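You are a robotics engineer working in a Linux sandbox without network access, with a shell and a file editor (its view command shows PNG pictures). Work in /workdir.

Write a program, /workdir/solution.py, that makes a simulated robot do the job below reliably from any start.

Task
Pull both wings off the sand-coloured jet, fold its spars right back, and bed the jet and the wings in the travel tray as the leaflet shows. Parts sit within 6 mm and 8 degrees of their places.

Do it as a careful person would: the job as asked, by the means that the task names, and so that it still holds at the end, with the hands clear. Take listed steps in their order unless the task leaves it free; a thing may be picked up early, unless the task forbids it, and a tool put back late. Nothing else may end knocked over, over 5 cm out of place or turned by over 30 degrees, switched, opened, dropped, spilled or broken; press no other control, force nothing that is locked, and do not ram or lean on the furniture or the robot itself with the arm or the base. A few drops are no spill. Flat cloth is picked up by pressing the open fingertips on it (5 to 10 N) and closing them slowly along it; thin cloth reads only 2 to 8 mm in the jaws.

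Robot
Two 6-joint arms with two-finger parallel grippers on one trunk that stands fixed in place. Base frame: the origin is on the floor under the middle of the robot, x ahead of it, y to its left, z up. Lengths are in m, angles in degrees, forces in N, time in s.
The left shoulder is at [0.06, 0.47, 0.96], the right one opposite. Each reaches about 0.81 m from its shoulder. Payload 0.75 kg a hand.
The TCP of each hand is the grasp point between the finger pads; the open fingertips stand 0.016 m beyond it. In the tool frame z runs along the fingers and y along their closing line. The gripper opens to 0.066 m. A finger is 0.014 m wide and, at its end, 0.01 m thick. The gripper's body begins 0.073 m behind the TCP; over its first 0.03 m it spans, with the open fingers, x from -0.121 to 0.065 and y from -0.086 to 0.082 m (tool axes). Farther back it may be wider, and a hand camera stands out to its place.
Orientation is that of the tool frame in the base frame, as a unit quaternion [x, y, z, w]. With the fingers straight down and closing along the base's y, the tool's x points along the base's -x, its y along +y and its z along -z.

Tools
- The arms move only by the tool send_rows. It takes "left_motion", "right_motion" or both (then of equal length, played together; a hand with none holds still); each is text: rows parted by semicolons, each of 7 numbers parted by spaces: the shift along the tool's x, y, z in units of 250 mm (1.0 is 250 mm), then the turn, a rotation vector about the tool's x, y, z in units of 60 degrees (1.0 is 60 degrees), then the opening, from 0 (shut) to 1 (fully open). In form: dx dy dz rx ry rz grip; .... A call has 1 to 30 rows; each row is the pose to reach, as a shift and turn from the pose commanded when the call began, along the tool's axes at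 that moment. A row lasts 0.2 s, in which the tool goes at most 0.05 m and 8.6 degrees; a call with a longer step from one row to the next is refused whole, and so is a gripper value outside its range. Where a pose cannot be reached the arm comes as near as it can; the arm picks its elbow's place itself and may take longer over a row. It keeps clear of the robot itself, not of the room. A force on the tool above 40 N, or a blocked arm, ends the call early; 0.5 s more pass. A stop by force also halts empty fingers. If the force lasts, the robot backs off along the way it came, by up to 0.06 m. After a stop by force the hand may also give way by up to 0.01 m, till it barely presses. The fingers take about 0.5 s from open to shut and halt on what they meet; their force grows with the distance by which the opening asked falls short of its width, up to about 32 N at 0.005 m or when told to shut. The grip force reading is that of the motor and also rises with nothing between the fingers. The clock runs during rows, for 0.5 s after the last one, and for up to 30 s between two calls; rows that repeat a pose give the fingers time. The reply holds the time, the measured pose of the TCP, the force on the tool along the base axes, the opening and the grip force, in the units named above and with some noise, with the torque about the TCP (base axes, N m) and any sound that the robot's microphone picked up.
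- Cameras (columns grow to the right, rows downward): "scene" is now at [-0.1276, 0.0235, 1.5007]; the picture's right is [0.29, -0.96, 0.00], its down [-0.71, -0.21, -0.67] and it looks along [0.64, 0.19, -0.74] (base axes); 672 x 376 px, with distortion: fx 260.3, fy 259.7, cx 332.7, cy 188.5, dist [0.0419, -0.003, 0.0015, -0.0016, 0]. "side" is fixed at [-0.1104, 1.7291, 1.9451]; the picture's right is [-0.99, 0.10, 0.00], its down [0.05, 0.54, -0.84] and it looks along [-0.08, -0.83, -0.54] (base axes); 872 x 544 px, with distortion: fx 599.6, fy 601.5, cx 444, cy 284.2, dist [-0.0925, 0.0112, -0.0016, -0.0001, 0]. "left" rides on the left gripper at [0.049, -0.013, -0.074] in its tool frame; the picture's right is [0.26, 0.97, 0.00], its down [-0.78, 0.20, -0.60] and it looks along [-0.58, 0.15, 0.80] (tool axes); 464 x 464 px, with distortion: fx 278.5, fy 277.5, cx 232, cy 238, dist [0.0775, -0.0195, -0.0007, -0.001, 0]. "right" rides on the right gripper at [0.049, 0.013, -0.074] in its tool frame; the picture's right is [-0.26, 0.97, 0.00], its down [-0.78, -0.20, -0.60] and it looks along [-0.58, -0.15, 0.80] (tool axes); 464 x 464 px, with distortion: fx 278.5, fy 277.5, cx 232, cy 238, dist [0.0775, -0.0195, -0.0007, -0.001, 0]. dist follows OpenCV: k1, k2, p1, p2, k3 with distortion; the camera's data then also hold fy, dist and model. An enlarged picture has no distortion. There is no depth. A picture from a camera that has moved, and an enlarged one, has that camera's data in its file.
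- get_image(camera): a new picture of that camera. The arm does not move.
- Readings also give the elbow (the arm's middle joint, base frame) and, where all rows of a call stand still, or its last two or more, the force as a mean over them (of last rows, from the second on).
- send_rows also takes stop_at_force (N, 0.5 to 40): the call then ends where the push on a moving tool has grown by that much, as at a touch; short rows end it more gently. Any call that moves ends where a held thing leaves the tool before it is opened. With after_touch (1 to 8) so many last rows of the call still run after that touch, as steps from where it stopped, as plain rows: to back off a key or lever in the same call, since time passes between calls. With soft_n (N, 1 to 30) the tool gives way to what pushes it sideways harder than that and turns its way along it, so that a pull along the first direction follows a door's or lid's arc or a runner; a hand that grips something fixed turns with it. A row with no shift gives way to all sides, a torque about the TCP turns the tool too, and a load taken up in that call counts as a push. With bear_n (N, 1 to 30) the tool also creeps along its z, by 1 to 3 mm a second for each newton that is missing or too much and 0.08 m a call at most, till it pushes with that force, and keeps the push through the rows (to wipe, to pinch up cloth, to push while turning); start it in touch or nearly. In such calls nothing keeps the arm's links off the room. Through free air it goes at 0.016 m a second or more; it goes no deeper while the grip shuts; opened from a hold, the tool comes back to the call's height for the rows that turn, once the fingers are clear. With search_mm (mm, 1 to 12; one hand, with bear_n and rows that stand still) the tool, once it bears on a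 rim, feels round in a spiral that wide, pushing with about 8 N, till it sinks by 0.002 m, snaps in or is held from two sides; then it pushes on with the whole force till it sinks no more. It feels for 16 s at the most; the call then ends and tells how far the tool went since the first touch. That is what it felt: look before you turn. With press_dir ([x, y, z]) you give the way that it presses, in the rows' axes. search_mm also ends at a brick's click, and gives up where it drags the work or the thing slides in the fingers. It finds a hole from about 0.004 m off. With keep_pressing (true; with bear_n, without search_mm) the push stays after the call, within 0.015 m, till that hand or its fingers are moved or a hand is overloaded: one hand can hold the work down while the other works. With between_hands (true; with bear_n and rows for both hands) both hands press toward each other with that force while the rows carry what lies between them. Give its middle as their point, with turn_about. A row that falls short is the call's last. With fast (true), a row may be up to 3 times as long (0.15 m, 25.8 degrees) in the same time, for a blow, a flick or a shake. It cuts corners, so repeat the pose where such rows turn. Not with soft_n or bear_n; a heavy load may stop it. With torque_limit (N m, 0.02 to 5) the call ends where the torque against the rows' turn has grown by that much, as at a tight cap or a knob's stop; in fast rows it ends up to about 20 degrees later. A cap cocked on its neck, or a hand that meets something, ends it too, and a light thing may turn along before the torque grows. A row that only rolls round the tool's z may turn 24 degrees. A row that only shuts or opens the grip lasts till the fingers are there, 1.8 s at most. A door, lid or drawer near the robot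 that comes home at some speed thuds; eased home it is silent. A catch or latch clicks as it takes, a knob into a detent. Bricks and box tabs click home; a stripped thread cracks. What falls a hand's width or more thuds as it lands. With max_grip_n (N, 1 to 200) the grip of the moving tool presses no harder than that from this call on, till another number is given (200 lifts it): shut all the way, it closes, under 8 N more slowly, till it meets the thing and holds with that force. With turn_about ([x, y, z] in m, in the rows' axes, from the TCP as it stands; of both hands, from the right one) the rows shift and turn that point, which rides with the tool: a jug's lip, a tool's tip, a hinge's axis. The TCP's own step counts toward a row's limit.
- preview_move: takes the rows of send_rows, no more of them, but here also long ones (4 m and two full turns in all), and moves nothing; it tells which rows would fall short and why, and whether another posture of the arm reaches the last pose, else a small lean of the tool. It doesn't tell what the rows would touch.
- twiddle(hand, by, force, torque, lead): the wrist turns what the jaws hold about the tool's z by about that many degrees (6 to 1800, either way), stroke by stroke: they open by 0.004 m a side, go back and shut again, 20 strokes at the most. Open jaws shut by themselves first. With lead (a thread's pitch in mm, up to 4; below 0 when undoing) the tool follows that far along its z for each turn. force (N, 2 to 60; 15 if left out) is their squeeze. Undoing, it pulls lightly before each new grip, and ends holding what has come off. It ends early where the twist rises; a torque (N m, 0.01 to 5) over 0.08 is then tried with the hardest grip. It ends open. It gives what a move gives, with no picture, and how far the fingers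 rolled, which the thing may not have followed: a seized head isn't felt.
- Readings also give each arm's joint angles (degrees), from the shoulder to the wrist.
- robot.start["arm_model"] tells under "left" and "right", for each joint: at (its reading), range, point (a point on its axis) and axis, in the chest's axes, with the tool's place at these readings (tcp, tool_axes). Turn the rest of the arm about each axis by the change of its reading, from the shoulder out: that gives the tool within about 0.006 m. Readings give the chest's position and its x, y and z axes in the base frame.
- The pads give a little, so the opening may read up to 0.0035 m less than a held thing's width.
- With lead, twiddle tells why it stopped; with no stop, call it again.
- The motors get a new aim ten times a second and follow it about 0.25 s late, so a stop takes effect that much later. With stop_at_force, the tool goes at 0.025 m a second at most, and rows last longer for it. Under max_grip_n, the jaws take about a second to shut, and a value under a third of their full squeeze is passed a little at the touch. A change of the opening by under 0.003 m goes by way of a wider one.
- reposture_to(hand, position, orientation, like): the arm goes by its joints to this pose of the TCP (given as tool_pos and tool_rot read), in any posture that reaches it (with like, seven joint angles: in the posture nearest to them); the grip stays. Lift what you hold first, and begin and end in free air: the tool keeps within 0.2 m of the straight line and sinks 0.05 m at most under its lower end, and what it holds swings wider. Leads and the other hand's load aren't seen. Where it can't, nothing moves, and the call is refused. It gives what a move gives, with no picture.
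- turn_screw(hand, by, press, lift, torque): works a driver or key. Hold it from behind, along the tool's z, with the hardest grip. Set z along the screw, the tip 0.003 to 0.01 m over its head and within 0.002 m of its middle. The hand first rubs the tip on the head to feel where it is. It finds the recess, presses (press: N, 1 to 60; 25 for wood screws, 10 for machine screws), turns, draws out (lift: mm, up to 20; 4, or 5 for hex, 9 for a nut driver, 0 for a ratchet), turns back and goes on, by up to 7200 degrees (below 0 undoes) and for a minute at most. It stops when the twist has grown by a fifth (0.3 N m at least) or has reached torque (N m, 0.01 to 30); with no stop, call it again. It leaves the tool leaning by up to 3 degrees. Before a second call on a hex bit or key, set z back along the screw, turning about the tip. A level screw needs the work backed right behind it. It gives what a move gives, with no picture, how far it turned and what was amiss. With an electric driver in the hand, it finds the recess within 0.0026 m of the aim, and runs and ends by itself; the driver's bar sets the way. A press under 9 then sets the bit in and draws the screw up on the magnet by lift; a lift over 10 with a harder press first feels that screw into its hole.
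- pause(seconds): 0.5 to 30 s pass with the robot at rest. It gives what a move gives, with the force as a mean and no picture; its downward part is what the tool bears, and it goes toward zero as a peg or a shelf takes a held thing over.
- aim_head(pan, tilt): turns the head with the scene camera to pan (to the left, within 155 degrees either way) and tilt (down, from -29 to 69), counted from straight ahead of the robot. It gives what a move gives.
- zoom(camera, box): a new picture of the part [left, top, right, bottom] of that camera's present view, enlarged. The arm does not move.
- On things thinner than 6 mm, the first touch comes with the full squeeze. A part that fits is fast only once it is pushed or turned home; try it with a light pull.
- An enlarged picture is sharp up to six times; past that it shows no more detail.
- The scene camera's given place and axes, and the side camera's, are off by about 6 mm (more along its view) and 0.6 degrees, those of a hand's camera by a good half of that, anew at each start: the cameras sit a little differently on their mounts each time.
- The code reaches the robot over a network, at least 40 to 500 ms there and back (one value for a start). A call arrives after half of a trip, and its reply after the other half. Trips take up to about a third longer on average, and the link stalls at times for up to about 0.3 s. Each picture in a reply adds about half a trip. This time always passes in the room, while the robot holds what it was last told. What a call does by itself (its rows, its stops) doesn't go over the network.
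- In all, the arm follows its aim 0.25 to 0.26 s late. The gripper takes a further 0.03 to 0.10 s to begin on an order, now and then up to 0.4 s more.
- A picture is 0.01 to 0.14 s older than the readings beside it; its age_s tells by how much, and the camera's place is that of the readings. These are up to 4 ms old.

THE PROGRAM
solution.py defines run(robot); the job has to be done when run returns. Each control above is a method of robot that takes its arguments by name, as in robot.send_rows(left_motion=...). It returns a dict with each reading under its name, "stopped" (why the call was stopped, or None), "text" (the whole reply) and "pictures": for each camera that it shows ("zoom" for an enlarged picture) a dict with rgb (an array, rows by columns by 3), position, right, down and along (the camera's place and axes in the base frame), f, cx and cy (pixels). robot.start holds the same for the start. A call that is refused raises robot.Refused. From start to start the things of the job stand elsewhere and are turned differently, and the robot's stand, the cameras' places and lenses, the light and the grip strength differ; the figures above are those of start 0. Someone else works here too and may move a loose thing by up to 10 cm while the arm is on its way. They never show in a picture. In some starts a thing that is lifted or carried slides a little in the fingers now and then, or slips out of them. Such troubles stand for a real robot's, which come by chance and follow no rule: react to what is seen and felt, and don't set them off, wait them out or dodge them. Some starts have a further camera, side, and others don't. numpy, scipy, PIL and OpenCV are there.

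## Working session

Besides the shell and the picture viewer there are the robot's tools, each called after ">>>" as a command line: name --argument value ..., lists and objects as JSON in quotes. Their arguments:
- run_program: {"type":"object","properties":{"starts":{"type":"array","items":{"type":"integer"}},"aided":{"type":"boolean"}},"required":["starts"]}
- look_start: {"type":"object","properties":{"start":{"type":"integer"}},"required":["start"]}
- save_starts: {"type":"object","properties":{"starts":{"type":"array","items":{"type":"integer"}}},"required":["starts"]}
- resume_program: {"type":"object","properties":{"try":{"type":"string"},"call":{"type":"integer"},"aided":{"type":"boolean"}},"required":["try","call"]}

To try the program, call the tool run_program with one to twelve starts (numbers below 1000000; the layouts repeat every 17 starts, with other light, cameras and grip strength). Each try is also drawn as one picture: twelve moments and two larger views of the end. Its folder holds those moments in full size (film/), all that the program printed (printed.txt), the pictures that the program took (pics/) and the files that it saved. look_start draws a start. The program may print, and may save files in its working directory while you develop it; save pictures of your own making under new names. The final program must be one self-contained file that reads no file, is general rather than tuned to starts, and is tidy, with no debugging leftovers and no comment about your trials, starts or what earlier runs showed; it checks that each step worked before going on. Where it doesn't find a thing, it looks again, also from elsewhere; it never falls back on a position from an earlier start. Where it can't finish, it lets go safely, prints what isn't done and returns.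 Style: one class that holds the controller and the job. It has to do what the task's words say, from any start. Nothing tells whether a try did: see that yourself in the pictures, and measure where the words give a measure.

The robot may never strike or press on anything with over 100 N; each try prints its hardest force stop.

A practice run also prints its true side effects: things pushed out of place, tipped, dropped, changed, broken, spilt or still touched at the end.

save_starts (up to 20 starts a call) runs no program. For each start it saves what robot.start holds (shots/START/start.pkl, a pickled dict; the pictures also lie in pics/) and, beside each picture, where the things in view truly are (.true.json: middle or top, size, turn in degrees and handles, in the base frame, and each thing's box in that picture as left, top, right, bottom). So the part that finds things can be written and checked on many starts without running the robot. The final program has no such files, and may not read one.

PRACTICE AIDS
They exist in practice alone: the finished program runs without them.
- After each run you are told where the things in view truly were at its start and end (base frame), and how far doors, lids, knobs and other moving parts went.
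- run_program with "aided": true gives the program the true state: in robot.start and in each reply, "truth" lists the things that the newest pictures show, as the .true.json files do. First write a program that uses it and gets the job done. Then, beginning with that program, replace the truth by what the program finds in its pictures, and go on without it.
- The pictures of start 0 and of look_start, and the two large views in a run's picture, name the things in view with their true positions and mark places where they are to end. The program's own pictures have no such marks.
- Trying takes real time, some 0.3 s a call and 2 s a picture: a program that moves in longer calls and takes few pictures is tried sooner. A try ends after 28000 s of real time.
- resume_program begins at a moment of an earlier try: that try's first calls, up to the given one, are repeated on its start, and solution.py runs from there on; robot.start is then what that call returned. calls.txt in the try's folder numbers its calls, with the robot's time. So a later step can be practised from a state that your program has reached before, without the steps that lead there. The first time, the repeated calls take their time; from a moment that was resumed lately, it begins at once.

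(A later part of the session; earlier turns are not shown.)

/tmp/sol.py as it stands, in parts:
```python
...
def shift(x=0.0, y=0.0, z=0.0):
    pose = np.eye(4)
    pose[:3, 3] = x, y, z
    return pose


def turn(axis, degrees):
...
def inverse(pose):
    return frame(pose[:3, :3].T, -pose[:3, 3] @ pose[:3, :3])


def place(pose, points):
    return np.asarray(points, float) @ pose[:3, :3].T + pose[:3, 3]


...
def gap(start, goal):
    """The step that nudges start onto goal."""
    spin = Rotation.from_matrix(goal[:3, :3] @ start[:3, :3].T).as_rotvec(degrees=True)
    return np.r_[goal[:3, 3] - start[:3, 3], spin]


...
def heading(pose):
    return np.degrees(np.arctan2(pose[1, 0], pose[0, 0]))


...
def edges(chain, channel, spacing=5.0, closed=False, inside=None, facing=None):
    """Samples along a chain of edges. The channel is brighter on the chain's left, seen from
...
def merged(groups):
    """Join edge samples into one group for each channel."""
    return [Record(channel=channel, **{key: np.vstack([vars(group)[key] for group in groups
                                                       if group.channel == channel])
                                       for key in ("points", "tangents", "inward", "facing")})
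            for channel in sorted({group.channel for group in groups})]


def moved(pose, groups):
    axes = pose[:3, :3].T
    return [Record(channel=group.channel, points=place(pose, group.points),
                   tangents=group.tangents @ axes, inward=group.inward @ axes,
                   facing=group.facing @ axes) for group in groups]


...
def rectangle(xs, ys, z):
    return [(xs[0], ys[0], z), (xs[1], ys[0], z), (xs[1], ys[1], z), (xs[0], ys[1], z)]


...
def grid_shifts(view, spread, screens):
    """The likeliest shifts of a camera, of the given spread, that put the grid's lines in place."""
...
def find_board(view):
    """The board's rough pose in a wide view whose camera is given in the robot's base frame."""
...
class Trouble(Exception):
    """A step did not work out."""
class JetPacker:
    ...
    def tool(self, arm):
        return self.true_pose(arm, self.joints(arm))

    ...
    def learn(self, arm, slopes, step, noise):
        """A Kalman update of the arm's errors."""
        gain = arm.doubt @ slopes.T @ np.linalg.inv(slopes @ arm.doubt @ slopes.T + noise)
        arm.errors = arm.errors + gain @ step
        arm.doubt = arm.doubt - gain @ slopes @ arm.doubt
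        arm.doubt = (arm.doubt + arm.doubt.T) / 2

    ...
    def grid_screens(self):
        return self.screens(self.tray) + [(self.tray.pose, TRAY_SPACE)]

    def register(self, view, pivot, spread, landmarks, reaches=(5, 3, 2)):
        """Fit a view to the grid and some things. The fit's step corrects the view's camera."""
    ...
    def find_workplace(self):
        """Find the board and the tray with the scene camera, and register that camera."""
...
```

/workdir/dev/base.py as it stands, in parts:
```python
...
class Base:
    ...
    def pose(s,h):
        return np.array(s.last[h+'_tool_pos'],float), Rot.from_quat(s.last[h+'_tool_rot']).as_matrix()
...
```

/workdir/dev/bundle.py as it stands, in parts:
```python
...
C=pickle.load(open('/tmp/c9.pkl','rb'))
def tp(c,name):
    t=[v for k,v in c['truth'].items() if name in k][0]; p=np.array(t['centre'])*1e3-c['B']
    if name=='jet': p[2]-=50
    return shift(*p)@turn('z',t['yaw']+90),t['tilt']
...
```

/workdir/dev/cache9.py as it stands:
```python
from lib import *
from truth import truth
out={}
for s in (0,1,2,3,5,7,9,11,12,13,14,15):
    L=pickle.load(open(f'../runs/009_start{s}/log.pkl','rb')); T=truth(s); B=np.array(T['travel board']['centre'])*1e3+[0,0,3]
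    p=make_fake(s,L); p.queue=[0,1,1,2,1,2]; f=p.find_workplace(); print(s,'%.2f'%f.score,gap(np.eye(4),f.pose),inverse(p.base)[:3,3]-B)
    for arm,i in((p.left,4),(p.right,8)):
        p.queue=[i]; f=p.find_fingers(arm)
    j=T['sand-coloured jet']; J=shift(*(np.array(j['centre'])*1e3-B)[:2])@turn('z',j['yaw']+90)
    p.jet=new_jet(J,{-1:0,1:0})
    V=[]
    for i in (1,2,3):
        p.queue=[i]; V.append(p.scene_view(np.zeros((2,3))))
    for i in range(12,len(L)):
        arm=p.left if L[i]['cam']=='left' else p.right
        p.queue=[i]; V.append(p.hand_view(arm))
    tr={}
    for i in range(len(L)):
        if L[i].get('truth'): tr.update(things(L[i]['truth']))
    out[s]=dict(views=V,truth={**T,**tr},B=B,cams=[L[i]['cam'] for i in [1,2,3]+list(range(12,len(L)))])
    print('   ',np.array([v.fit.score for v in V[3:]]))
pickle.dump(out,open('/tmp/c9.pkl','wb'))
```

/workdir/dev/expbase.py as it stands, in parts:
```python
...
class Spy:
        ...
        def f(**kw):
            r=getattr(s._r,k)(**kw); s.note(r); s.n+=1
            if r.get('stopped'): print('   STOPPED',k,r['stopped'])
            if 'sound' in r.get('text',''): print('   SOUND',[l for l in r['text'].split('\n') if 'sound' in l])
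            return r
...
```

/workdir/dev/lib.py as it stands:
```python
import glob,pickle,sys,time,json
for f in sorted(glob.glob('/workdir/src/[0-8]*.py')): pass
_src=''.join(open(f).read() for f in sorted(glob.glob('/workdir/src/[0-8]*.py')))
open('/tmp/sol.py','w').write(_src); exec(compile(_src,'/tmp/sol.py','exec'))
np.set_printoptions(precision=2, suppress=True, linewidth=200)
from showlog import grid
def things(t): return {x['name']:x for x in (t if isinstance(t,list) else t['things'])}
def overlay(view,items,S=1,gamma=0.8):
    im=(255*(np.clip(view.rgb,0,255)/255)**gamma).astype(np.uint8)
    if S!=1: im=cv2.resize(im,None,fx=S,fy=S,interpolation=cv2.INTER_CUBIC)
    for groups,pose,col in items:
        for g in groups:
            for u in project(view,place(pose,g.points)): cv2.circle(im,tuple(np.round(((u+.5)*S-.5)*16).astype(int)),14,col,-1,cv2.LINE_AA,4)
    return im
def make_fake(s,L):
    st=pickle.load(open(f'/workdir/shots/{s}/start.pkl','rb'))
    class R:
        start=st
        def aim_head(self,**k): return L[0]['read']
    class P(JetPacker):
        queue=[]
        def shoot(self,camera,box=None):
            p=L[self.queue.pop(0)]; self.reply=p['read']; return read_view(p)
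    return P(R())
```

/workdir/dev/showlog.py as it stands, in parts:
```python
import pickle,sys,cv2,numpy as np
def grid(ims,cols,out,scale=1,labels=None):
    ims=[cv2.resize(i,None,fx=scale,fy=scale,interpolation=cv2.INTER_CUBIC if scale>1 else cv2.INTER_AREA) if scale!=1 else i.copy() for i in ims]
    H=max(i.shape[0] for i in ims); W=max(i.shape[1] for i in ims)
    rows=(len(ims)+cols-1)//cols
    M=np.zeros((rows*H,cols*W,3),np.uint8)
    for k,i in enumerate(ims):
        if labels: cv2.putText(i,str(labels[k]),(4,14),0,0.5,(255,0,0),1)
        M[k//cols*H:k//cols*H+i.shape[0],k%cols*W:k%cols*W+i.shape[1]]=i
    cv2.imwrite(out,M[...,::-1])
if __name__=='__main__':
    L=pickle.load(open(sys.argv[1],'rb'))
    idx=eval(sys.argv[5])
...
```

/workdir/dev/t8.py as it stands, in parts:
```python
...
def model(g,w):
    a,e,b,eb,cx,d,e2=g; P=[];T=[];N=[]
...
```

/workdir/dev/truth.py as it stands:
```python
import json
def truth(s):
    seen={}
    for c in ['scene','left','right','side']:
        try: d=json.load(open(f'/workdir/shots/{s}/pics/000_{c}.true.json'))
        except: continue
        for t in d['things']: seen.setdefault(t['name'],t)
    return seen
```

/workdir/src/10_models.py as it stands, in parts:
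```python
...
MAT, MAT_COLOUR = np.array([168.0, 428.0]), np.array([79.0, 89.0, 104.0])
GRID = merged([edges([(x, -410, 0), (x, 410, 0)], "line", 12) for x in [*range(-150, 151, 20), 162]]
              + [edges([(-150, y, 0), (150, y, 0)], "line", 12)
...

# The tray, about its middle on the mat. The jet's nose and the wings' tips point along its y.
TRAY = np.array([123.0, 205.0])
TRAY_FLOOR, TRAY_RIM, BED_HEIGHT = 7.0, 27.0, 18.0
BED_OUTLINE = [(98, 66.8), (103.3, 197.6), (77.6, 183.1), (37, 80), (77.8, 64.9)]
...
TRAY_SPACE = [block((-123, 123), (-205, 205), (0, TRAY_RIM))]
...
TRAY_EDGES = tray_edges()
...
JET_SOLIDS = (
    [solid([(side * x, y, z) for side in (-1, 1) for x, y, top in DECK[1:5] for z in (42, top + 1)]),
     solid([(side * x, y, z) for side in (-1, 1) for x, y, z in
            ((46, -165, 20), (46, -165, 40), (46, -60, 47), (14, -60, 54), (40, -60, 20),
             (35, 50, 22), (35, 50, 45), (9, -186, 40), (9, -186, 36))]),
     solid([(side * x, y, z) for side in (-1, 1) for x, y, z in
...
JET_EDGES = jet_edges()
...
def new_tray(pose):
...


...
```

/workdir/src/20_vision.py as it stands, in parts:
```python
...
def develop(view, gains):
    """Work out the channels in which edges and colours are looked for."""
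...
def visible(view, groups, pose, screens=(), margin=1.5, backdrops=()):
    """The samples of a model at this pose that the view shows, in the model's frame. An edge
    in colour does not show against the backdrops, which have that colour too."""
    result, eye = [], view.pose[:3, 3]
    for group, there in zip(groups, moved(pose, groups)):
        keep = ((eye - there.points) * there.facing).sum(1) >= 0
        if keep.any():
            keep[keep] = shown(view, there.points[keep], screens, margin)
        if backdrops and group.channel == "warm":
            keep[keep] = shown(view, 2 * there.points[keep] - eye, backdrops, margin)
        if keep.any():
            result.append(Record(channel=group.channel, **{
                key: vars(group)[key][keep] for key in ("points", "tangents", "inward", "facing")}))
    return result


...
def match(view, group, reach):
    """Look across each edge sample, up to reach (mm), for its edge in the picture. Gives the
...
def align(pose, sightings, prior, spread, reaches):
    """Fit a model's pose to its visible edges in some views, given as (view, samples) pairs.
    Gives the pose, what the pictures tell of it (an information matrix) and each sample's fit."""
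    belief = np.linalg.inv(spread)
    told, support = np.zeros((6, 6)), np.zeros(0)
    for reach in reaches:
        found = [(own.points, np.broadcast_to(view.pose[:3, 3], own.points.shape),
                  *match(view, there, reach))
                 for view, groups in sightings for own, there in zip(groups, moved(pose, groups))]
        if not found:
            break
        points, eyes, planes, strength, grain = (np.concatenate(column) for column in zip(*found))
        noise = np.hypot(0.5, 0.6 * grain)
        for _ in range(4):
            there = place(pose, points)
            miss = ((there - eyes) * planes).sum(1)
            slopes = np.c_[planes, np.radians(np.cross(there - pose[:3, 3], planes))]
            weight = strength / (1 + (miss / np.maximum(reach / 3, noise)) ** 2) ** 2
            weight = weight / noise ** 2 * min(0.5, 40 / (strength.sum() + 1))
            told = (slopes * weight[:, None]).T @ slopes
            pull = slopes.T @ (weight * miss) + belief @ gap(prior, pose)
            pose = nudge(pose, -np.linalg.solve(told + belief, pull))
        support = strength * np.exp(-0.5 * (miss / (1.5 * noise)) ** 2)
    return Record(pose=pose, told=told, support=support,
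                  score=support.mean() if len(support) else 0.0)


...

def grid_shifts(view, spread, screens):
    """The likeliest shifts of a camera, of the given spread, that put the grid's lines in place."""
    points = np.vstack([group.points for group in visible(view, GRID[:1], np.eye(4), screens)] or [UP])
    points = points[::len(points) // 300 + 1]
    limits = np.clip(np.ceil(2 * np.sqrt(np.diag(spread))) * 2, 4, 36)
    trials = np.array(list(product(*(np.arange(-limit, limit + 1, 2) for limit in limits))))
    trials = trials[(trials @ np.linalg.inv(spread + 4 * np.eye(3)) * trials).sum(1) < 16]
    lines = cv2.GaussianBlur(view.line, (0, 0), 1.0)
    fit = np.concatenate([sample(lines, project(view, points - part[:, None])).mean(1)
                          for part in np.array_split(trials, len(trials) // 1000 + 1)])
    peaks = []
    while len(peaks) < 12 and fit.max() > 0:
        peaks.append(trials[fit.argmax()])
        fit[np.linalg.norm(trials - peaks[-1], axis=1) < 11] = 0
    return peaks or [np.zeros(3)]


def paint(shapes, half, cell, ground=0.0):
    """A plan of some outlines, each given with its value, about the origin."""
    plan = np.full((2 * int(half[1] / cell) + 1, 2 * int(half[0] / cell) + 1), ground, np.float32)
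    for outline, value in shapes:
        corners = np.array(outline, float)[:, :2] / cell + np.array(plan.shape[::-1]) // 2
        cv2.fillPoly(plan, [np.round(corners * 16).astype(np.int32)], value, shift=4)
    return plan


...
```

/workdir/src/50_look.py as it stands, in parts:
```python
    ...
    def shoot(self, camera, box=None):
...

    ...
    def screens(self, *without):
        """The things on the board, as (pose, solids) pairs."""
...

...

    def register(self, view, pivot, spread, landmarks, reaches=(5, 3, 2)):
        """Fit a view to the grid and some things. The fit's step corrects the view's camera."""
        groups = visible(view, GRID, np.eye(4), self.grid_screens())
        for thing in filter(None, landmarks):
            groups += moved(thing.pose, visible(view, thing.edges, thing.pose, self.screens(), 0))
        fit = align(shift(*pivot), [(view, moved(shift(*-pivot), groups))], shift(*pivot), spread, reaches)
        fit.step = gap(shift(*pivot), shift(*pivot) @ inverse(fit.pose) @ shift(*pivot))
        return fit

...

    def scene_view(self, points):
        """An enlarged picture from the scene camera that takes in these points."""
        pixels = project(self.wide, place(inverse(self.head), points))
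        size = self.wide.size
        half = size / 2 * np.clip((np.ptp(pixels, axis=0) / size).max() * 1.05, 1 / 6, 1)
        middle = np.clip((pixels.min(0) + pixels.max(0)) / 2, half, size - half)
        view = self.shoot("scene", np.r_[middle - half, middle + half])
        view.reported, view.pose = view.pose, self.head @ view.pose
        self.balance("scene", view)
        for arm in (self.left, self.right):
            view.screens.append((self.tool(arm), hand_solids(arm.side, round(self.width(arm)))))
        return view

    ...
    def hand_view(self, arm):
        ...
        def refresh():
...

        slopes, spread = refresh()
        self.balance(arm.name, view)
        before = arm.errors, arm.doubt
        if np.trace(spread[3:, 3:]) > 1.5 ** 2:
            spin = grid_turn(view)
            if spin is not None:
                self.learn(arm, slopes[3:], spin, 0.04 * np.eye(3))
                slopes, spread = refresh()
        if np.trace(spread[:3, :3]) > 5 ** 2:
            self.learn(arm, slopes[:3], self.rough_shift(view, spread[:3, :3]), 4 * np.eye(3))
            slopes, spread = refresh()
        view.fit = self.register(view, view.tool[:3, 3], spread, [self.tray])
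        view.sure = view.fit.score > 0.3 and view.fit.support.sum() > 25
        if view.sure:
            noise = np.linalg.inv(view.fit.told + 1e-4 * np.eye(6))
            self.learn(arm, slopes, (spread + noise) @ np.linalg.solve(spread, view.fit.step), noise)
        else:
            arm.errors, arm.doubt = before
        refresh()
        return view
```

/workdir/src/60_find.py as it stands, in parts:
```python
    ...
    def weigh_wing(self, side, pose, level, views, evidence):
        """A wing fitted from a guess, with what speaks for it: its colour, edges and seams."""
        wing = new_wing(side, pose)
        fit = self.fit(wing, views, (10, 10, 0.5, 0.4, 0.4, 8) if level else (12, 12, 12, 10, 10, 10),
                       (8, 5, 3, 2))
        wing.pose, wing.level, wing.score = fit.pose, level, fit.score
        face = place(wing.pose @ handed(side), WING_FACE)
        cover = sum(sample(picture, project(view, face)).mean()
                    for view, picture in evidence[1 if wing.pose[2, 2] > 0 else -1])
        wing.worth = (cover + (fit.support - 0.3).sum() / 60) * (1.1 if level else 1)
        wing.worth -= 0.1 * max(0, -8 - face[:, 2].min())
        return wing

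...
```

```bash
cd /workdir/dev && cat > t28.py <<'EOF'
from lib import *
from truth import truth
class D(JetPacker):
  def rough_shift(self, view, spread):
    o=[]
    for step in grid_shifts(view, spread, self.grid_screens()):
        trial = Record(**{**vars(view), "pose": shift(*step) @ view.pose})
        trial.screens = [(shift(*step) @ pose, solids) for pose, solids in view.screens]
        fit = self.register(trial, trial.pose[:3, 3], np.diag([2, 2, 2, 0.2, 0.2, 0.2]) ** 2,(self.tray, self.jet), (3, 2))
        print('  ',step,round((fit.support-.3).sum()),fit.step); o.append(((fit.support-.3).sum(),tuple(step)))
    return np.array(max(o)[1])
for s in (1,11):
    L=pickle.load(open(f'../runs/009_start{s}/log.pkl','rb')); p=make_fake(s,L); p.queue=[0,1,1,2,1,2]; type(p).rough_shift=D.rough_shift; f=p.find_workplace(); print(s,f.score,find_board(p.wide)[1][:3,3],inverse(p.head)[:3,3])
EOF
python3 t28.py
```

```text
   [ 4.  0. 14.] -182 [ 1.31  0.49 -1.36 -0.08 -0.01  0.07]
   [24.  0. 10.] -209 [-0.07  0.08  0.23  0.03 -0.   -0.  ]
   [  4. -12.  14.] -457 [ 0.42 -0.11 -0.1  -0.04 -0.05  0.12]
   [ -8. -12.  16.] -48 [ 1.22 -0.12 -0.84  0.3   0.06 -0.38]
   [ 10. -10.   4.] -449 [ 0.45  0.34  0.06 -0.12 -0.03  0.25]
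   [32.  2. -2.] -294 [-0.45 -0.35  0.62 -0.01 -0.02 -0.07]
   [ 28. -12. -28.] -274 [-0.2   0.17 -0.16  0.02  0.02  0.04]
   [ 36. -10. -10.] -393 [ 0.01 -0.32 -0.31 -0.02  0.05  0.02]
   [ 18. -12.  -8.] -418 [-0.05 -0.18  0.2   0.02 -0.05  0.01]
   [-8.  0. 16.] 133 [ 1.01  0.16 -1.65  0.09  0.05 -0.17]
   [ -2. -20.   8.] 137 [-0.4  -0.16  0.02  0.24  0.03 -0.25]
   [10.  2.  4.] -198 [-1.09 -0.99  2.28  0.06 -0.07 -0.07]
1 0.47315113421130073 [454. -42. 750.] [455.57 -22.45 744.36]
   [-10.   2.  26.] 117 [ 0.89  0.14 -1.59  0.16  0.08 -0.17]
   [10.  2. 26.] -176 [ 0.74  0.5  -1.31 -0.01  0.05 -0.01]
   [-12. -10.  30.] -163 [ 0.62 -0.13 -0.65  0.27  0.1  -0.37]
   [-6. -8. 20.] -60 [-0.88  0.22  0.08  0.35  0.   -0.36]
   [18.  4. 16.] -198 [-0.9  -0.57  0.26  0.18  0.02 -0.1 ]
   [-16.   0.  36.] -168 [ 0.44  0.03 -0.8   0.07  0.07 -0.23]
   [-2.  4. 16.] 156 [-1.56 -0.7   0.93  0.22  0.03 -0.23]
   [ 26. -10.   4.] -371 [-0.7   0.02  0.15  0.1   0.03 -0.1 ]
   [14. -8. 20.] -377 [-0.71  0.16  0.17  0.18 -0.01 -0.14]
   [ 36. -10. -12.] -353 [-0.95  0.07  0.91 -0.04  0.03 -0.08]
   [-8. 22. 24.] -54 [ 0.15 -0.07 -0.8   0.2   0.06 -0.19]
   [-30.   2.  28.] -217 [ 1.02  0.51 -1.71  0.02  0.05 -0.08]
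11 0.4464647562504012 [502. -48. 770.] [507.24 -50.66 752.63]
```

```bash
cd /workdir && python3 - <<'EOF'
p='src/10_models.py'; s=open(p).read()
a=s.index('GRID = merged('); b=s.index('# The tray, about')
s=s[:a]+'''MAT_EDGES = [edges(rectangle((-168, 168), (-428, 428), 0)[::-1], "warm", 8, closed=True)]
GRID = merged([edges([(x, -410, 0), (x, 410, 0)], "line", 12) for x in [*range(-150, 151, 20), 162]]
              + [edges([(-150, y, 0), (150, y, 0)], "line", 12)
                 for y in [*range(-410, 411, 20), -422, 422]])

'''+s[b:]
open(p,'w').write(s)
p='src/20_vision.py'; s=open(p).read()
s=s.replace('''    told, support = np.zeros((6, 6)), np.zeros(0)
''','''    told, support, ruled = np.zeros((6, 6)), np.zeros(0), np.zeros(0, bool)
''').replace('''                  *match(view, there, reach))''','''                  np.full(len(own.points), own.channel == "line"), *match(view, there, reach))''').replace(
"points, eyes, planes, strength, grain = (","points, eyes, ruled, planes, strength, grain = (").replace("Record(pose=pose, told=told, support=support,","Record(pose=pose, told=told, support=support, marks=support[~ruled],")
s=s.replace("visible(view, GRID[:1], np.eye(4), screens)","visible(view, GRID, np.eye(4), screens)")
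open(p,'w').write(s)
p='src/50_look.py'; s=open(p).read()
a=s.index('    def register(self'); b=s.index('    def scene_view')
s=s[:a]+'''    def register(self, view, spread, landmarks, reaches=(5, 3, 2)):
        """Fit a hand's view to the mat and some things. The fit's step corrects the tool's pose."""
        groups = visible(view, GRID + MAT_EDGES, np.eye(4), self.grid_screens())
        for thing in filter(None, landmarks):
            groups += moved(thing.pose, visible(view, thing.edges, thing.pose, self.screens(), 0.5))
        pivot = shift(*view.tool[:3, 3])
        fit = align(pivot, [(view, moved(inverse(pivot), groups))], pivot, spread, reaches)
        fit.step = gap(pivot, pivot @ inverse(fit.pose) @ pivot)
        return fit

    def rough_shift(self, view, spread):
        """The camera's shift, where it may be lost by a square of the grid or more; None where
        the things in view do not settle it."""
        options = []
        for step in grid_shifts(view, spread, self.grid_screens()):
            trial = Record(**{**vars(view), "pose": shift(*step) @ view.pose, "screens": [
                (shift(*step) @ pose, solids) for pose, solids in view.screens]})
            fit = self.register(trial, np.diag([4, 4, 4, 0.4, 0.4, 0.4]) ** 2, (self.tray, self.jet))
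            options.append(((fit.marks - 0.3).sum() + 0.2 * (fit.support - 0.3).sum(), step))
        worth, best = max(options, key=lambda option: option[0])
        rival = max([0] + [other for other, step in options if np.linalg.norm(step - best) > 15])
        return best if worth > 1.3 * rival + 10 else None

    def find_workplace(self):
        """Find the board with the scene camera, and register that camera to it."""
        for pan, tilt in ((0, 48), (0, 40), (15, 50), (-15, 50)):
            self.reply = self.robot.aim_head(pan=pan, tilt=tilt)
            self.wide = self.shoot("scene")
            develop(self.wide, np.ones(3))
            score, board = find_board(self.wide)
            if score < 0.25:
                continue
            self.base = self.head = inverse(board)
            self.tray = new_tray(TRAY_ON_MAT)
            for spans, groups, reaches in (([(-428, 428)], MAT_EDGES, (30, 20, 14, 9, 6, 4)),
                                           ([(-10, 428), (-428, -10)], GRID + MAT_EDGES, (5, 3, 2, 2))):
                views = [self.scene_view(rectangle((-168, 168), span, 0)) for span in spans]
                sightings = [(view, visible(view, groups, np.eye(4), self.grid_screens()))
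                             for view in views]
                fit = align(np.eye(4), sightings, np.eye(4), np.diag([400.0] * 3 + [2, 2, 9]), reaches)
                self.head = inverse(fit.pose) @ self.head
            if fit.score > 0.3:
                eye = self.wide.pose[:3, 3]
                level = turn("z", heading(self.head))
                self.base = shift(*place(self.head, eye) - place(level, eye)) @ level
                return fit
        raise Trouble("the board with the tray is not to be seen")

'''+s[b:]
a=s.index("        if np.trace(spread[:3, :3]) > 5 ** 2:"); b=s.index("        if view.sure:")
s=s[:a]+'''        step = np.zeros(3)
        if np.trace(spread[:3, :3]) > 8 ** 2:
            step = self.rough_shift(view, spread[:3, :3])
            if step is not None:
                self.learn(arm, slopes[:3], step, 9 * np.eye(3))
                slopes, spread = refresh()
        view.fit = self.register(view, spread, [self.tray])
        view.sure = step is not None and view.fit.score > 0.35 and view.fit.support.sum() > 25
'''+s[b:]
s=s.replace("        view.reported, view.pose = view.pose, self.head @ view.pose\n","        view.pose = self.head @ view.pose\n")
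open(p,'w').write(s)
p='src/10_models.py'; s=open(p).read()
s=s.replace("TRAY = np.array([123.0, 205.0])\n","TRAY, TRAY_ON_MAT = np.array([123.0, 205.0]), shift(-20, -215)\n")
open(p,'w').write(s)
EOF
cd dev; sed -i 's/p.queue=\[0,1,1,2,1,2\]/p.queue=[0,1,2,1]/' cache9.py; python3 cache9.py;  python3 t23.py 1 | sed 's/np.float64//g' | grep -v "port wing worth [4-9]"| grep -v "^      [0-9]"
```

```text
0 0.46 [ 0.92 -0.   -0.97  0.02 -0.04 -0.  ] [ 6.77 -5.72 -4.1 ]
    [0.69 0.76 0.74 0.92]
1 0.51 [ 0.98 -0.27 -1.06  0.07 -0.03  0.01] [ 5.88  6.41 -1.27]
    [0.49 0.48 0.79 0.94]
2 0.41 [ 0.62 -0.04 -0.73  0.02 -0.01  0.01] [ 2.02  4.17 -3.32]
    []
3 0.47 [ 0.39 -0.79 -0.26  0.14  0.01  0.06] [14.8  -8.18 -3.61]
    [0.63 0.81 0.94]
5 0.46 [ 0.32 -0.19 -0.44  0.03 -0.01  0.01] [ 7.42 12.49  3.68]
    [0.65 0.74 0.81 0.92]
7 0.43 [ 0.48 -0.29 -0.38  0.05 -0.04  0.02] [13.69  4.07 -2.82]
    [0.63 0.71 0.77 0.93]
9 0.44 [ 0.65 -0.06 -0.36  0.05 -0.16  0.  ] [9.76 6.82 5.27]
    []
11 0.45 [ 0.81 -0.31 -0.87  0.01 -0.01 -0.  ] [5.55 4.46 5.13]
    [0.82 0.95]
12 0.47 [ 1.07 -0.21 -1.44 -0.02  0.   -0.03] [4.4  5.62 1.87]
    [0.7  0.76 0.8  0.94]
13 0.50 [ 0.72 -0.43 -0.94  0.06  0.03  0.02] [12.7   8.69 -9.39]
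    [0.61 0.64 0.82 0.93]
14 0.52 [ 1.09 -0.22 -1.19  0.06 -0.05  0.02] [ 5.85 -2.71  2.61]
    [0.67 0.74 0.79 0.94]
15 0.46 [ 0.54 -0.61 -0.77  0.05  0.01  0.03] [-4.22  1.51 11.92]
    [0.75 0.92]
0 3 jet 0.90 [-0.2  0.3 -0.1  0.1 -0.2  0.4] {-1: (-0.5), 1: (-0.5)} 1.9s
      starboard wing worth 3.17 score 0.72 False [1.2 0.2 0.4] yaw -0/0 tilt 3/3 up
1 3 jet 0.58 [ 0.5 -0.1  0.1 -0.  -0.2 -0. ] {-1: (-0.5), 1: (0.5)} 1.5s
      starboard wing worth 2.59 score 0.59 False [-7.2 -0.7  8.7] yaw 1/2 tilt 8/8 up
2 1 jet 0.94 [-0.1 -0.3 -0.2 -0.  -0.3 -0.6] {-1: (0.0), 1: (0.0)} 0.7s
      port wing worth 2.25 score 0.88 True [-0.3  0.5 -0.5] yaw -6/-6 tilt 0/0 up
      starboard wing worth 1.75 score 0.79 True [ 1.1  0.1 -0.5] yaw 1/1 tilt 0/0 up
3 2 jet 0.79 [-0.8  0.6 -0.1 -0.1 -0.1 -0.2] {-1: (0.0), 1: (-0.5)} 1.7s
      starboard wing worth 3.05 score 0.67 True [ 1.9  0.6 -0.4] yaw 3/3 tilt 0/0 up
      port wing worth 1.54 score 0.65 False [ 5.4  0.9 -7.2] yaw 1/0 tilt 8/13 up
5 3 jet 0.85 [ 1.3  1.5 -1.  -0.3 -0.   0.1] {-1: (0.0), 1: (1.0)} 1.9s
      starboard wing worth 5.41 score 0.75 False [ 1.3  0.8 -0.1] yaw -0/0 tilt 7/7 up
7 3 jet 0.88 [-1.   1.4  0.2 -0.  -0.2 -0.2] {-1: (-1.0), 1: (1.5)} 2.3s
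      starboard wing worth 1.58 score 0.57 True [ 0.7  1.7 -0.6] yaw -61/119 tilt 0/180 DOWN
9 1 jet 0.91 [-0.7 -0.5  0.8 -0.2 -0.6 -0.1] {-1: (0.5), 1: (-1.0)} 1.3s
      port wing worth 2.63 score 0.85 True [-0.3  0.4 -0.4] yaw 6/6 tilt 0/0 up
      starboard wing worth 1.39 score 0.68 True [ 1.7  1.5 -0.5] yaw -42/-42 tilt 0/0 up
11 1 jet 0.91 [ 0.3  0.  -0.5  0.1 -0.1 -0.2] {-1: (-0.5), 1: (0.0)} 1.2s
      port wing worth 2.38 score 0.91 True [ 0.6  0.7 -0.5] yaw 1/1 tilt 0/0 up
      starboard wing worth 1.00 score 0.99 True [-239.    -0.2  -41.5] yaw -179/0 tilt 0/3 DOWN
12 3 jet 0.95 [-0.5  0.1 -0.2  0.  -0.2  0.2] {-1: (0.0), 1: (-0.5)} 1.8s
      starboard wing worth 4.95 score 0.83 True [ 1.3 -0.3 -0.3] yaw -0/0 tilt 0/0 up
13 3 jet 0.84 [-5.9 -2.2  2.6 -1.6  3.4 -0.2] {-1: (0.0), 1: (0.0)} 2.1s
      starboard wing worth 4.26 score 0.74 False [-3.2  0.1  3. ] yaw 10/10 tilt 21/22 up
14 3 jet 0.89 [-0.8  0.1  0.3 -0.1 -0.1 -0.4] {-1: (0.5), 1: (-1.0)} 1.9s
      starboard wing worth 2.48 score 0.43 False [-19.4   2.3   7.3] yaw -1/-7 tilt 16/24 up
15 1 jet 0.88 [-0.5  0.6 -0.1  0.2 -0.3  0.4] {-1: (-0.5), 1: (3.0)} 1.1s
      starboard wing worth 1.99 score 0.80 False [-0.1  0.1  1.3] yaw 7/8 tilt 11/12 up
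      port wing worth 1.23 score 0.85 False [ 15.4   1.  -20.6] yaw 17/17 tilt 5/3 up
```

```bash
cd /workdir/dev && cat > t29.py <<'EOF'
from bundle import *
ims=[]
for s,ks in((1,(3,4)),(13,(4,)),(14,(3,4)),(3,(3,))):
    c=C[s]; J=tp(c,'jet')[0]
    for k in ks:
        v=c['views'][k]; sc=[(J,JET_SOLIDS),(TRAY_ON_MAT,TRAY_SPACE)]
        ims.append(overlay(v,[(visible(v,GRID+MAT_EDGES,np.eye(4),sc),np.eye(4),(255,0,0)),(visible(v,TRAY_EDGES,TRAY_ON_MAT),TRAY_ON_MAT,(0,255,0)),(visible(v,JET_EDGES,J),J,(255,0,255))]))
grid(ims,3,'../v/a.png')
EOF
python3 t29.py
```

```text
(no output)
```

View /workdir/v/a.png

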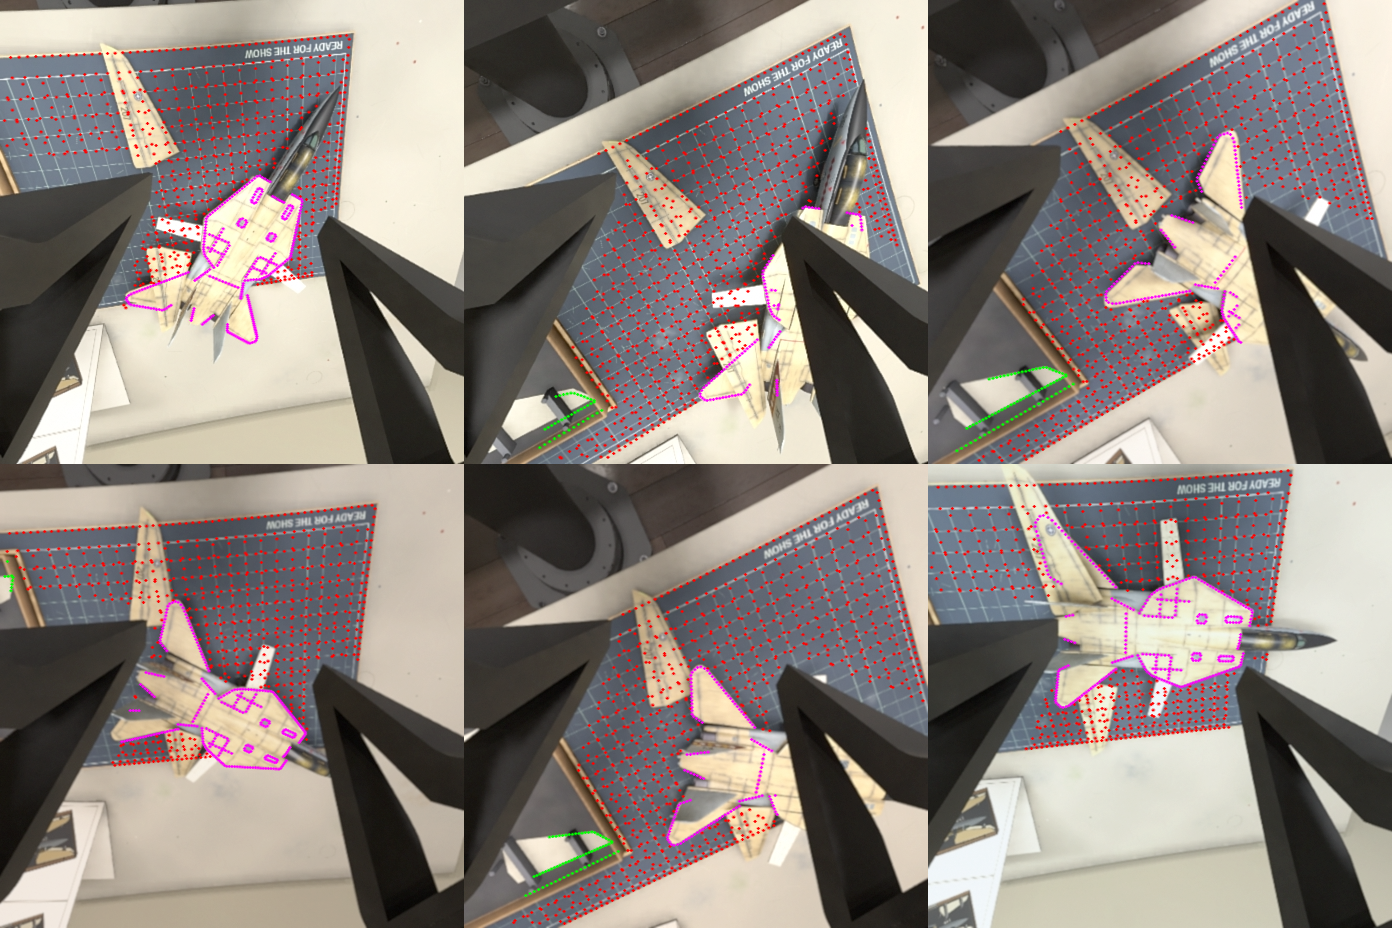

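```bash
cd /workdir && python3 - <<'EOF'
p='src/20_vision.py'; s=open(p).read()
a=s.index('def grid_shifts'); b=s.index('def paint')
s=s[:a]+s[b:]
s=s.replace('''    told, support, ruled = np.zeros((6, 6)), np.zeros(0), np.zeros(0, bool)
''','''    told, support = np.zeros((6, 6)), np.zeros(0)
''').replace('''                  np.full(len(own.points), own.channel == "line"), *match(view, there, reach))''','''                  *match(view, there, reach))''').replace(
"points, eyes, ruled, planes, strength, grain = (","points, eyes, planes, strength, grain = (").replace(" marks=support[~ruled],","")
s=s.replace('''        if backdrops and group.channel == "warm":''','''        if backdrops and group.channel != "seam":''').replace('''An edge
    in colour does not show against the backdrops, which have that colour too."""''','''An
    outline does not show against the backdrops, which are as light as the model."""''')
open(p,'w').write(s)
p='src/50_look.py'; s=open(p).read()
a=s.index('    def register(self'); b=s.index('    def find_workplace')
s=s[:a]+'''    def register(self, view, spread, lost):
        """Fit a hand's view to the board; the fit's step corrects the tool's pose. Where the view
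        may be lost by a square of the grid, it is first fitted to what does not repeat."""
        pivot = shift(*view.tool[:3, 3])

        def sighted(lines, things):
            groups = visible(view, lines, np.eye(4), self.grid_screens())
            for thing in filter(None, things):
                groups += moved(thing.pose, visible(view, thing.edges, thing.pose, self.screens(), 0.5))
            return [(view, moved(inverse(pivot), groups))]

        start = pivot
        if lost:
            marks, reach = sighted(MAT_EDGES, (self.tray, self.jet)), np.linalg.cholesky(spread[:3, :3])
            fits = [align(shift(*reach @ step) @ pivot, marks, pivot, spread, (12, 8, 5, 3))
                    for step in product((-1.1, 0, 1.1), repeat=3)]
            start = max(fits, key=lambda fit: fit.score).pose
        fit = align(start, sighted(GRID + MAT_EDGES, [self.tray]), pivot, spread, (5, 3, 2))
        fit.step = gap(pivot, pivot @ inverse(fit.pose) @ pivot)
        fit.good = fit.score > 0.4 and fit.support.sum() > 25
        if lost:
            check = align(fit.pose, marks, fit.pose, 1e-6 * np.eye(6), [3])
            fit.good &= check.score > 0.35 and check.support.sum() > 40
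            fit.check = check.score
        return fit

'''+s[b:]
a=s.index("        step = np.zeros(3)\n"); b=s.index("        if view.sure:")
s=s[:a]+'''        view.fit = self.register(view, spread, lost=np.trace(spread[:3, :3]) > 6 ** 2)
        view.sure = view.fit.good
'''+s[b:]
open(p,'w').write(s)
p='src/60_find.py'; s=open(p).read()
s=s.replace("wing.worth = (cover + (fit.support - 0.3).sum() / 60) * (1.1 if level else 1)","wing.worth = (cover + min((fit.support - 0.3).sum() / 60, 8 * cover)) * (1.1 if level else 1)")
open(p,'w').write(s)
EOF
cd dev; sed -i 's/np.array(\[v.fit.score for v in V\[3:\]\])/np.array([v.fit.score for v in V[3:]]),np.array([getattr(v.fit,"check",9) for v in V[3:]]),[bool(v.sure) for v in V[3:]]/' cache9.py; time python3 cache9.py | grep "^  ";  python3 t23.py 1 | sed 's/np.float64//g' | grep -v "port wing worth [2-9]"| grep -v "^      [0-9]"
```

```text
    [0.69 0.76 0.76 0.92] [0.85 9.   0.92 9.  ] [True, True, True, True]
    [0.54 0.29 0.79 0.94] [0.39 9.   0.89 9.  ] [True, False, True, True]
    [] [] []
    [0.62 0.8  0.94] [0.67 0.92 9.  ] [True, True, True]
    [0.37 0.77 0.81 0.92] [0.22 0.79 0.88 9.  ] [False, True, True, True]
    [0.63 0.72 0.76 0.93] [0.52 9.   0.78 9.  ] [True, True, True, True]
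    [] [] []
    [0.81 0.95] [0.91 9.  ] [True, True]
    [0.69 0.76 0.79 0.94] [0.9  9.   0.93 9.  ] [True, True, True, True]
    [0.6  0.65 0.8  0.93] [0.53 9.   0.72 9.  ] [True, True, True, True]
    [0.67 0.75 0.79 0.94] [0.74 9.   0.9  9.  ] [True, True, True, True]
    [0.76 0.92] [0.92 9.  ] [True, True]
0 3 jet 0.90 [-0.2  0.2 -0.2  0.  -0.2  0.4] {-1: (-0.5), 1: (-0.5)} 1.7s
      starboard wing worth 3.14 score 0.71 False [1.1 0.1 0.6] yaw -0/0 tilt 3/3 up
1 3 jet 0.48 [-3.1 -2.2  1.5  0.9  0.1  0. ] {-1: (1.0), 1: (-0.5)} 1.2s
      starboard wing worth 1.73 score 0.48 False [-11.1   0.1   8.8] yaw 1/2 tilt 8/8 up
2 1 jet 0.94 [-0.1 -0.3 -0.2 -0.  -0.3 -0.6] {-1: (0.0), 1: (0.0)} 0.6s
      starboard wing worth 1.75 score 0.79 True [ 1.1  0.1 -0.5] yaw 1/1 tilt 0/0 up
3 2 jet 0.79 [-0.9  0.6  0.  -0.1 -0.1 -0.2] {-1: (0.0), 1: (-0.5)} 1.0s
      starboard wing worth 3.05 score 0.67 True [ 2.   0.6 -0.4] yaw 3/3 tilt 0/0 up
      port wing worth 1.53 score 0.65 False [ 5.6  0.9 -7.4] yaw 1/0 tilt 8/13 up
5 3 jet 0.56 [ 0.7  0.6 -0.1 -0.3 -0.2  0.1] {-1: (0.0), 1: (0.0)} 1.2s
      starboard wing worth 3.55 score 0.55 False [ 2.8  0.8 -0.7] yaw -0/0 tilt 7/7 up
7 3 jet 0.89 [-1.   1.4  0.1 -0.  -0.2 -0.2] {-1: (-0.5), 1: (1.5)} 1.3s
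      starboard wing worth 1.59 score 0.57 True [ 0.7  1.8 -0.6] yaw -61/119 tilt 0/180 DOWN
9 1 jet 0.91 [-0.7 -0.5  0.8 -0.2 -0.6 -0.1] {-1: (0.5), 1: (-1.0)} 0.7s
      starboard wing worth 1.39 score 0.68 True [ 1.7  1.5 -0.5] yaw -42/-42 tilt 0/0 up
11 1 jet 0.91 [ 0.3  0.  -0.5  0.1 -0.1 -0.2] {-1: (-0.5), 1: (0.0)} 1.1s
      starboard wing worth 0.79 score 0.81 True [ 51.1   6.8 -41.5] yaw -0/0 tilt 0/3 up
12 3 jet 0.95 [-0.5  0.1 -0.2  0.  -0.2  0.2] {-1: (0.0), 1: (-0.5)} 1.5s
      starboard wing worth 4.95 score 0.83 True [ 1.3 -0.3 -0.3] yaw -0/0 tilt 0/0 up
13 3 jet 0.85 [-5.9 -2.2  2.5 -1.6  3.4 -0.2] {-1: (0.0), 1: (0.0)} 1.5s
      starboard wing worth 4.21 score 0.74 False [-2.3  0.2  2.2] yaw 10/10 tilt 21/22 up
14 3 jet 0.89 [-1.   0.1  0.4 -0.1 -0.1 -0.4] {-1: (0.5), 1: (-1.0)} 1.3s
      starboard wing worth 2.60 score 0.43 False [-16.4   2.1   5.9] yaw -1/-7 tilt 16/24 up
15 1 jet 0.88 [-0.5  0.6 -0.1  0.2 -0.3  0.4] {-1: (-0.5), 1: (3.0)} 0.9s
      starboard wing worth 1.99 score 0.80 False [-0.1  0.1  1.3] yaw 7/8 tilt 11/12 up
      port wing worth 1.23 score 0.85 False [ 15.4   1.  -20.6] yaw 17/17 tilt 5/3 up
real	1m0.306s
user	0m59.700s
sys	0m2.492s
```

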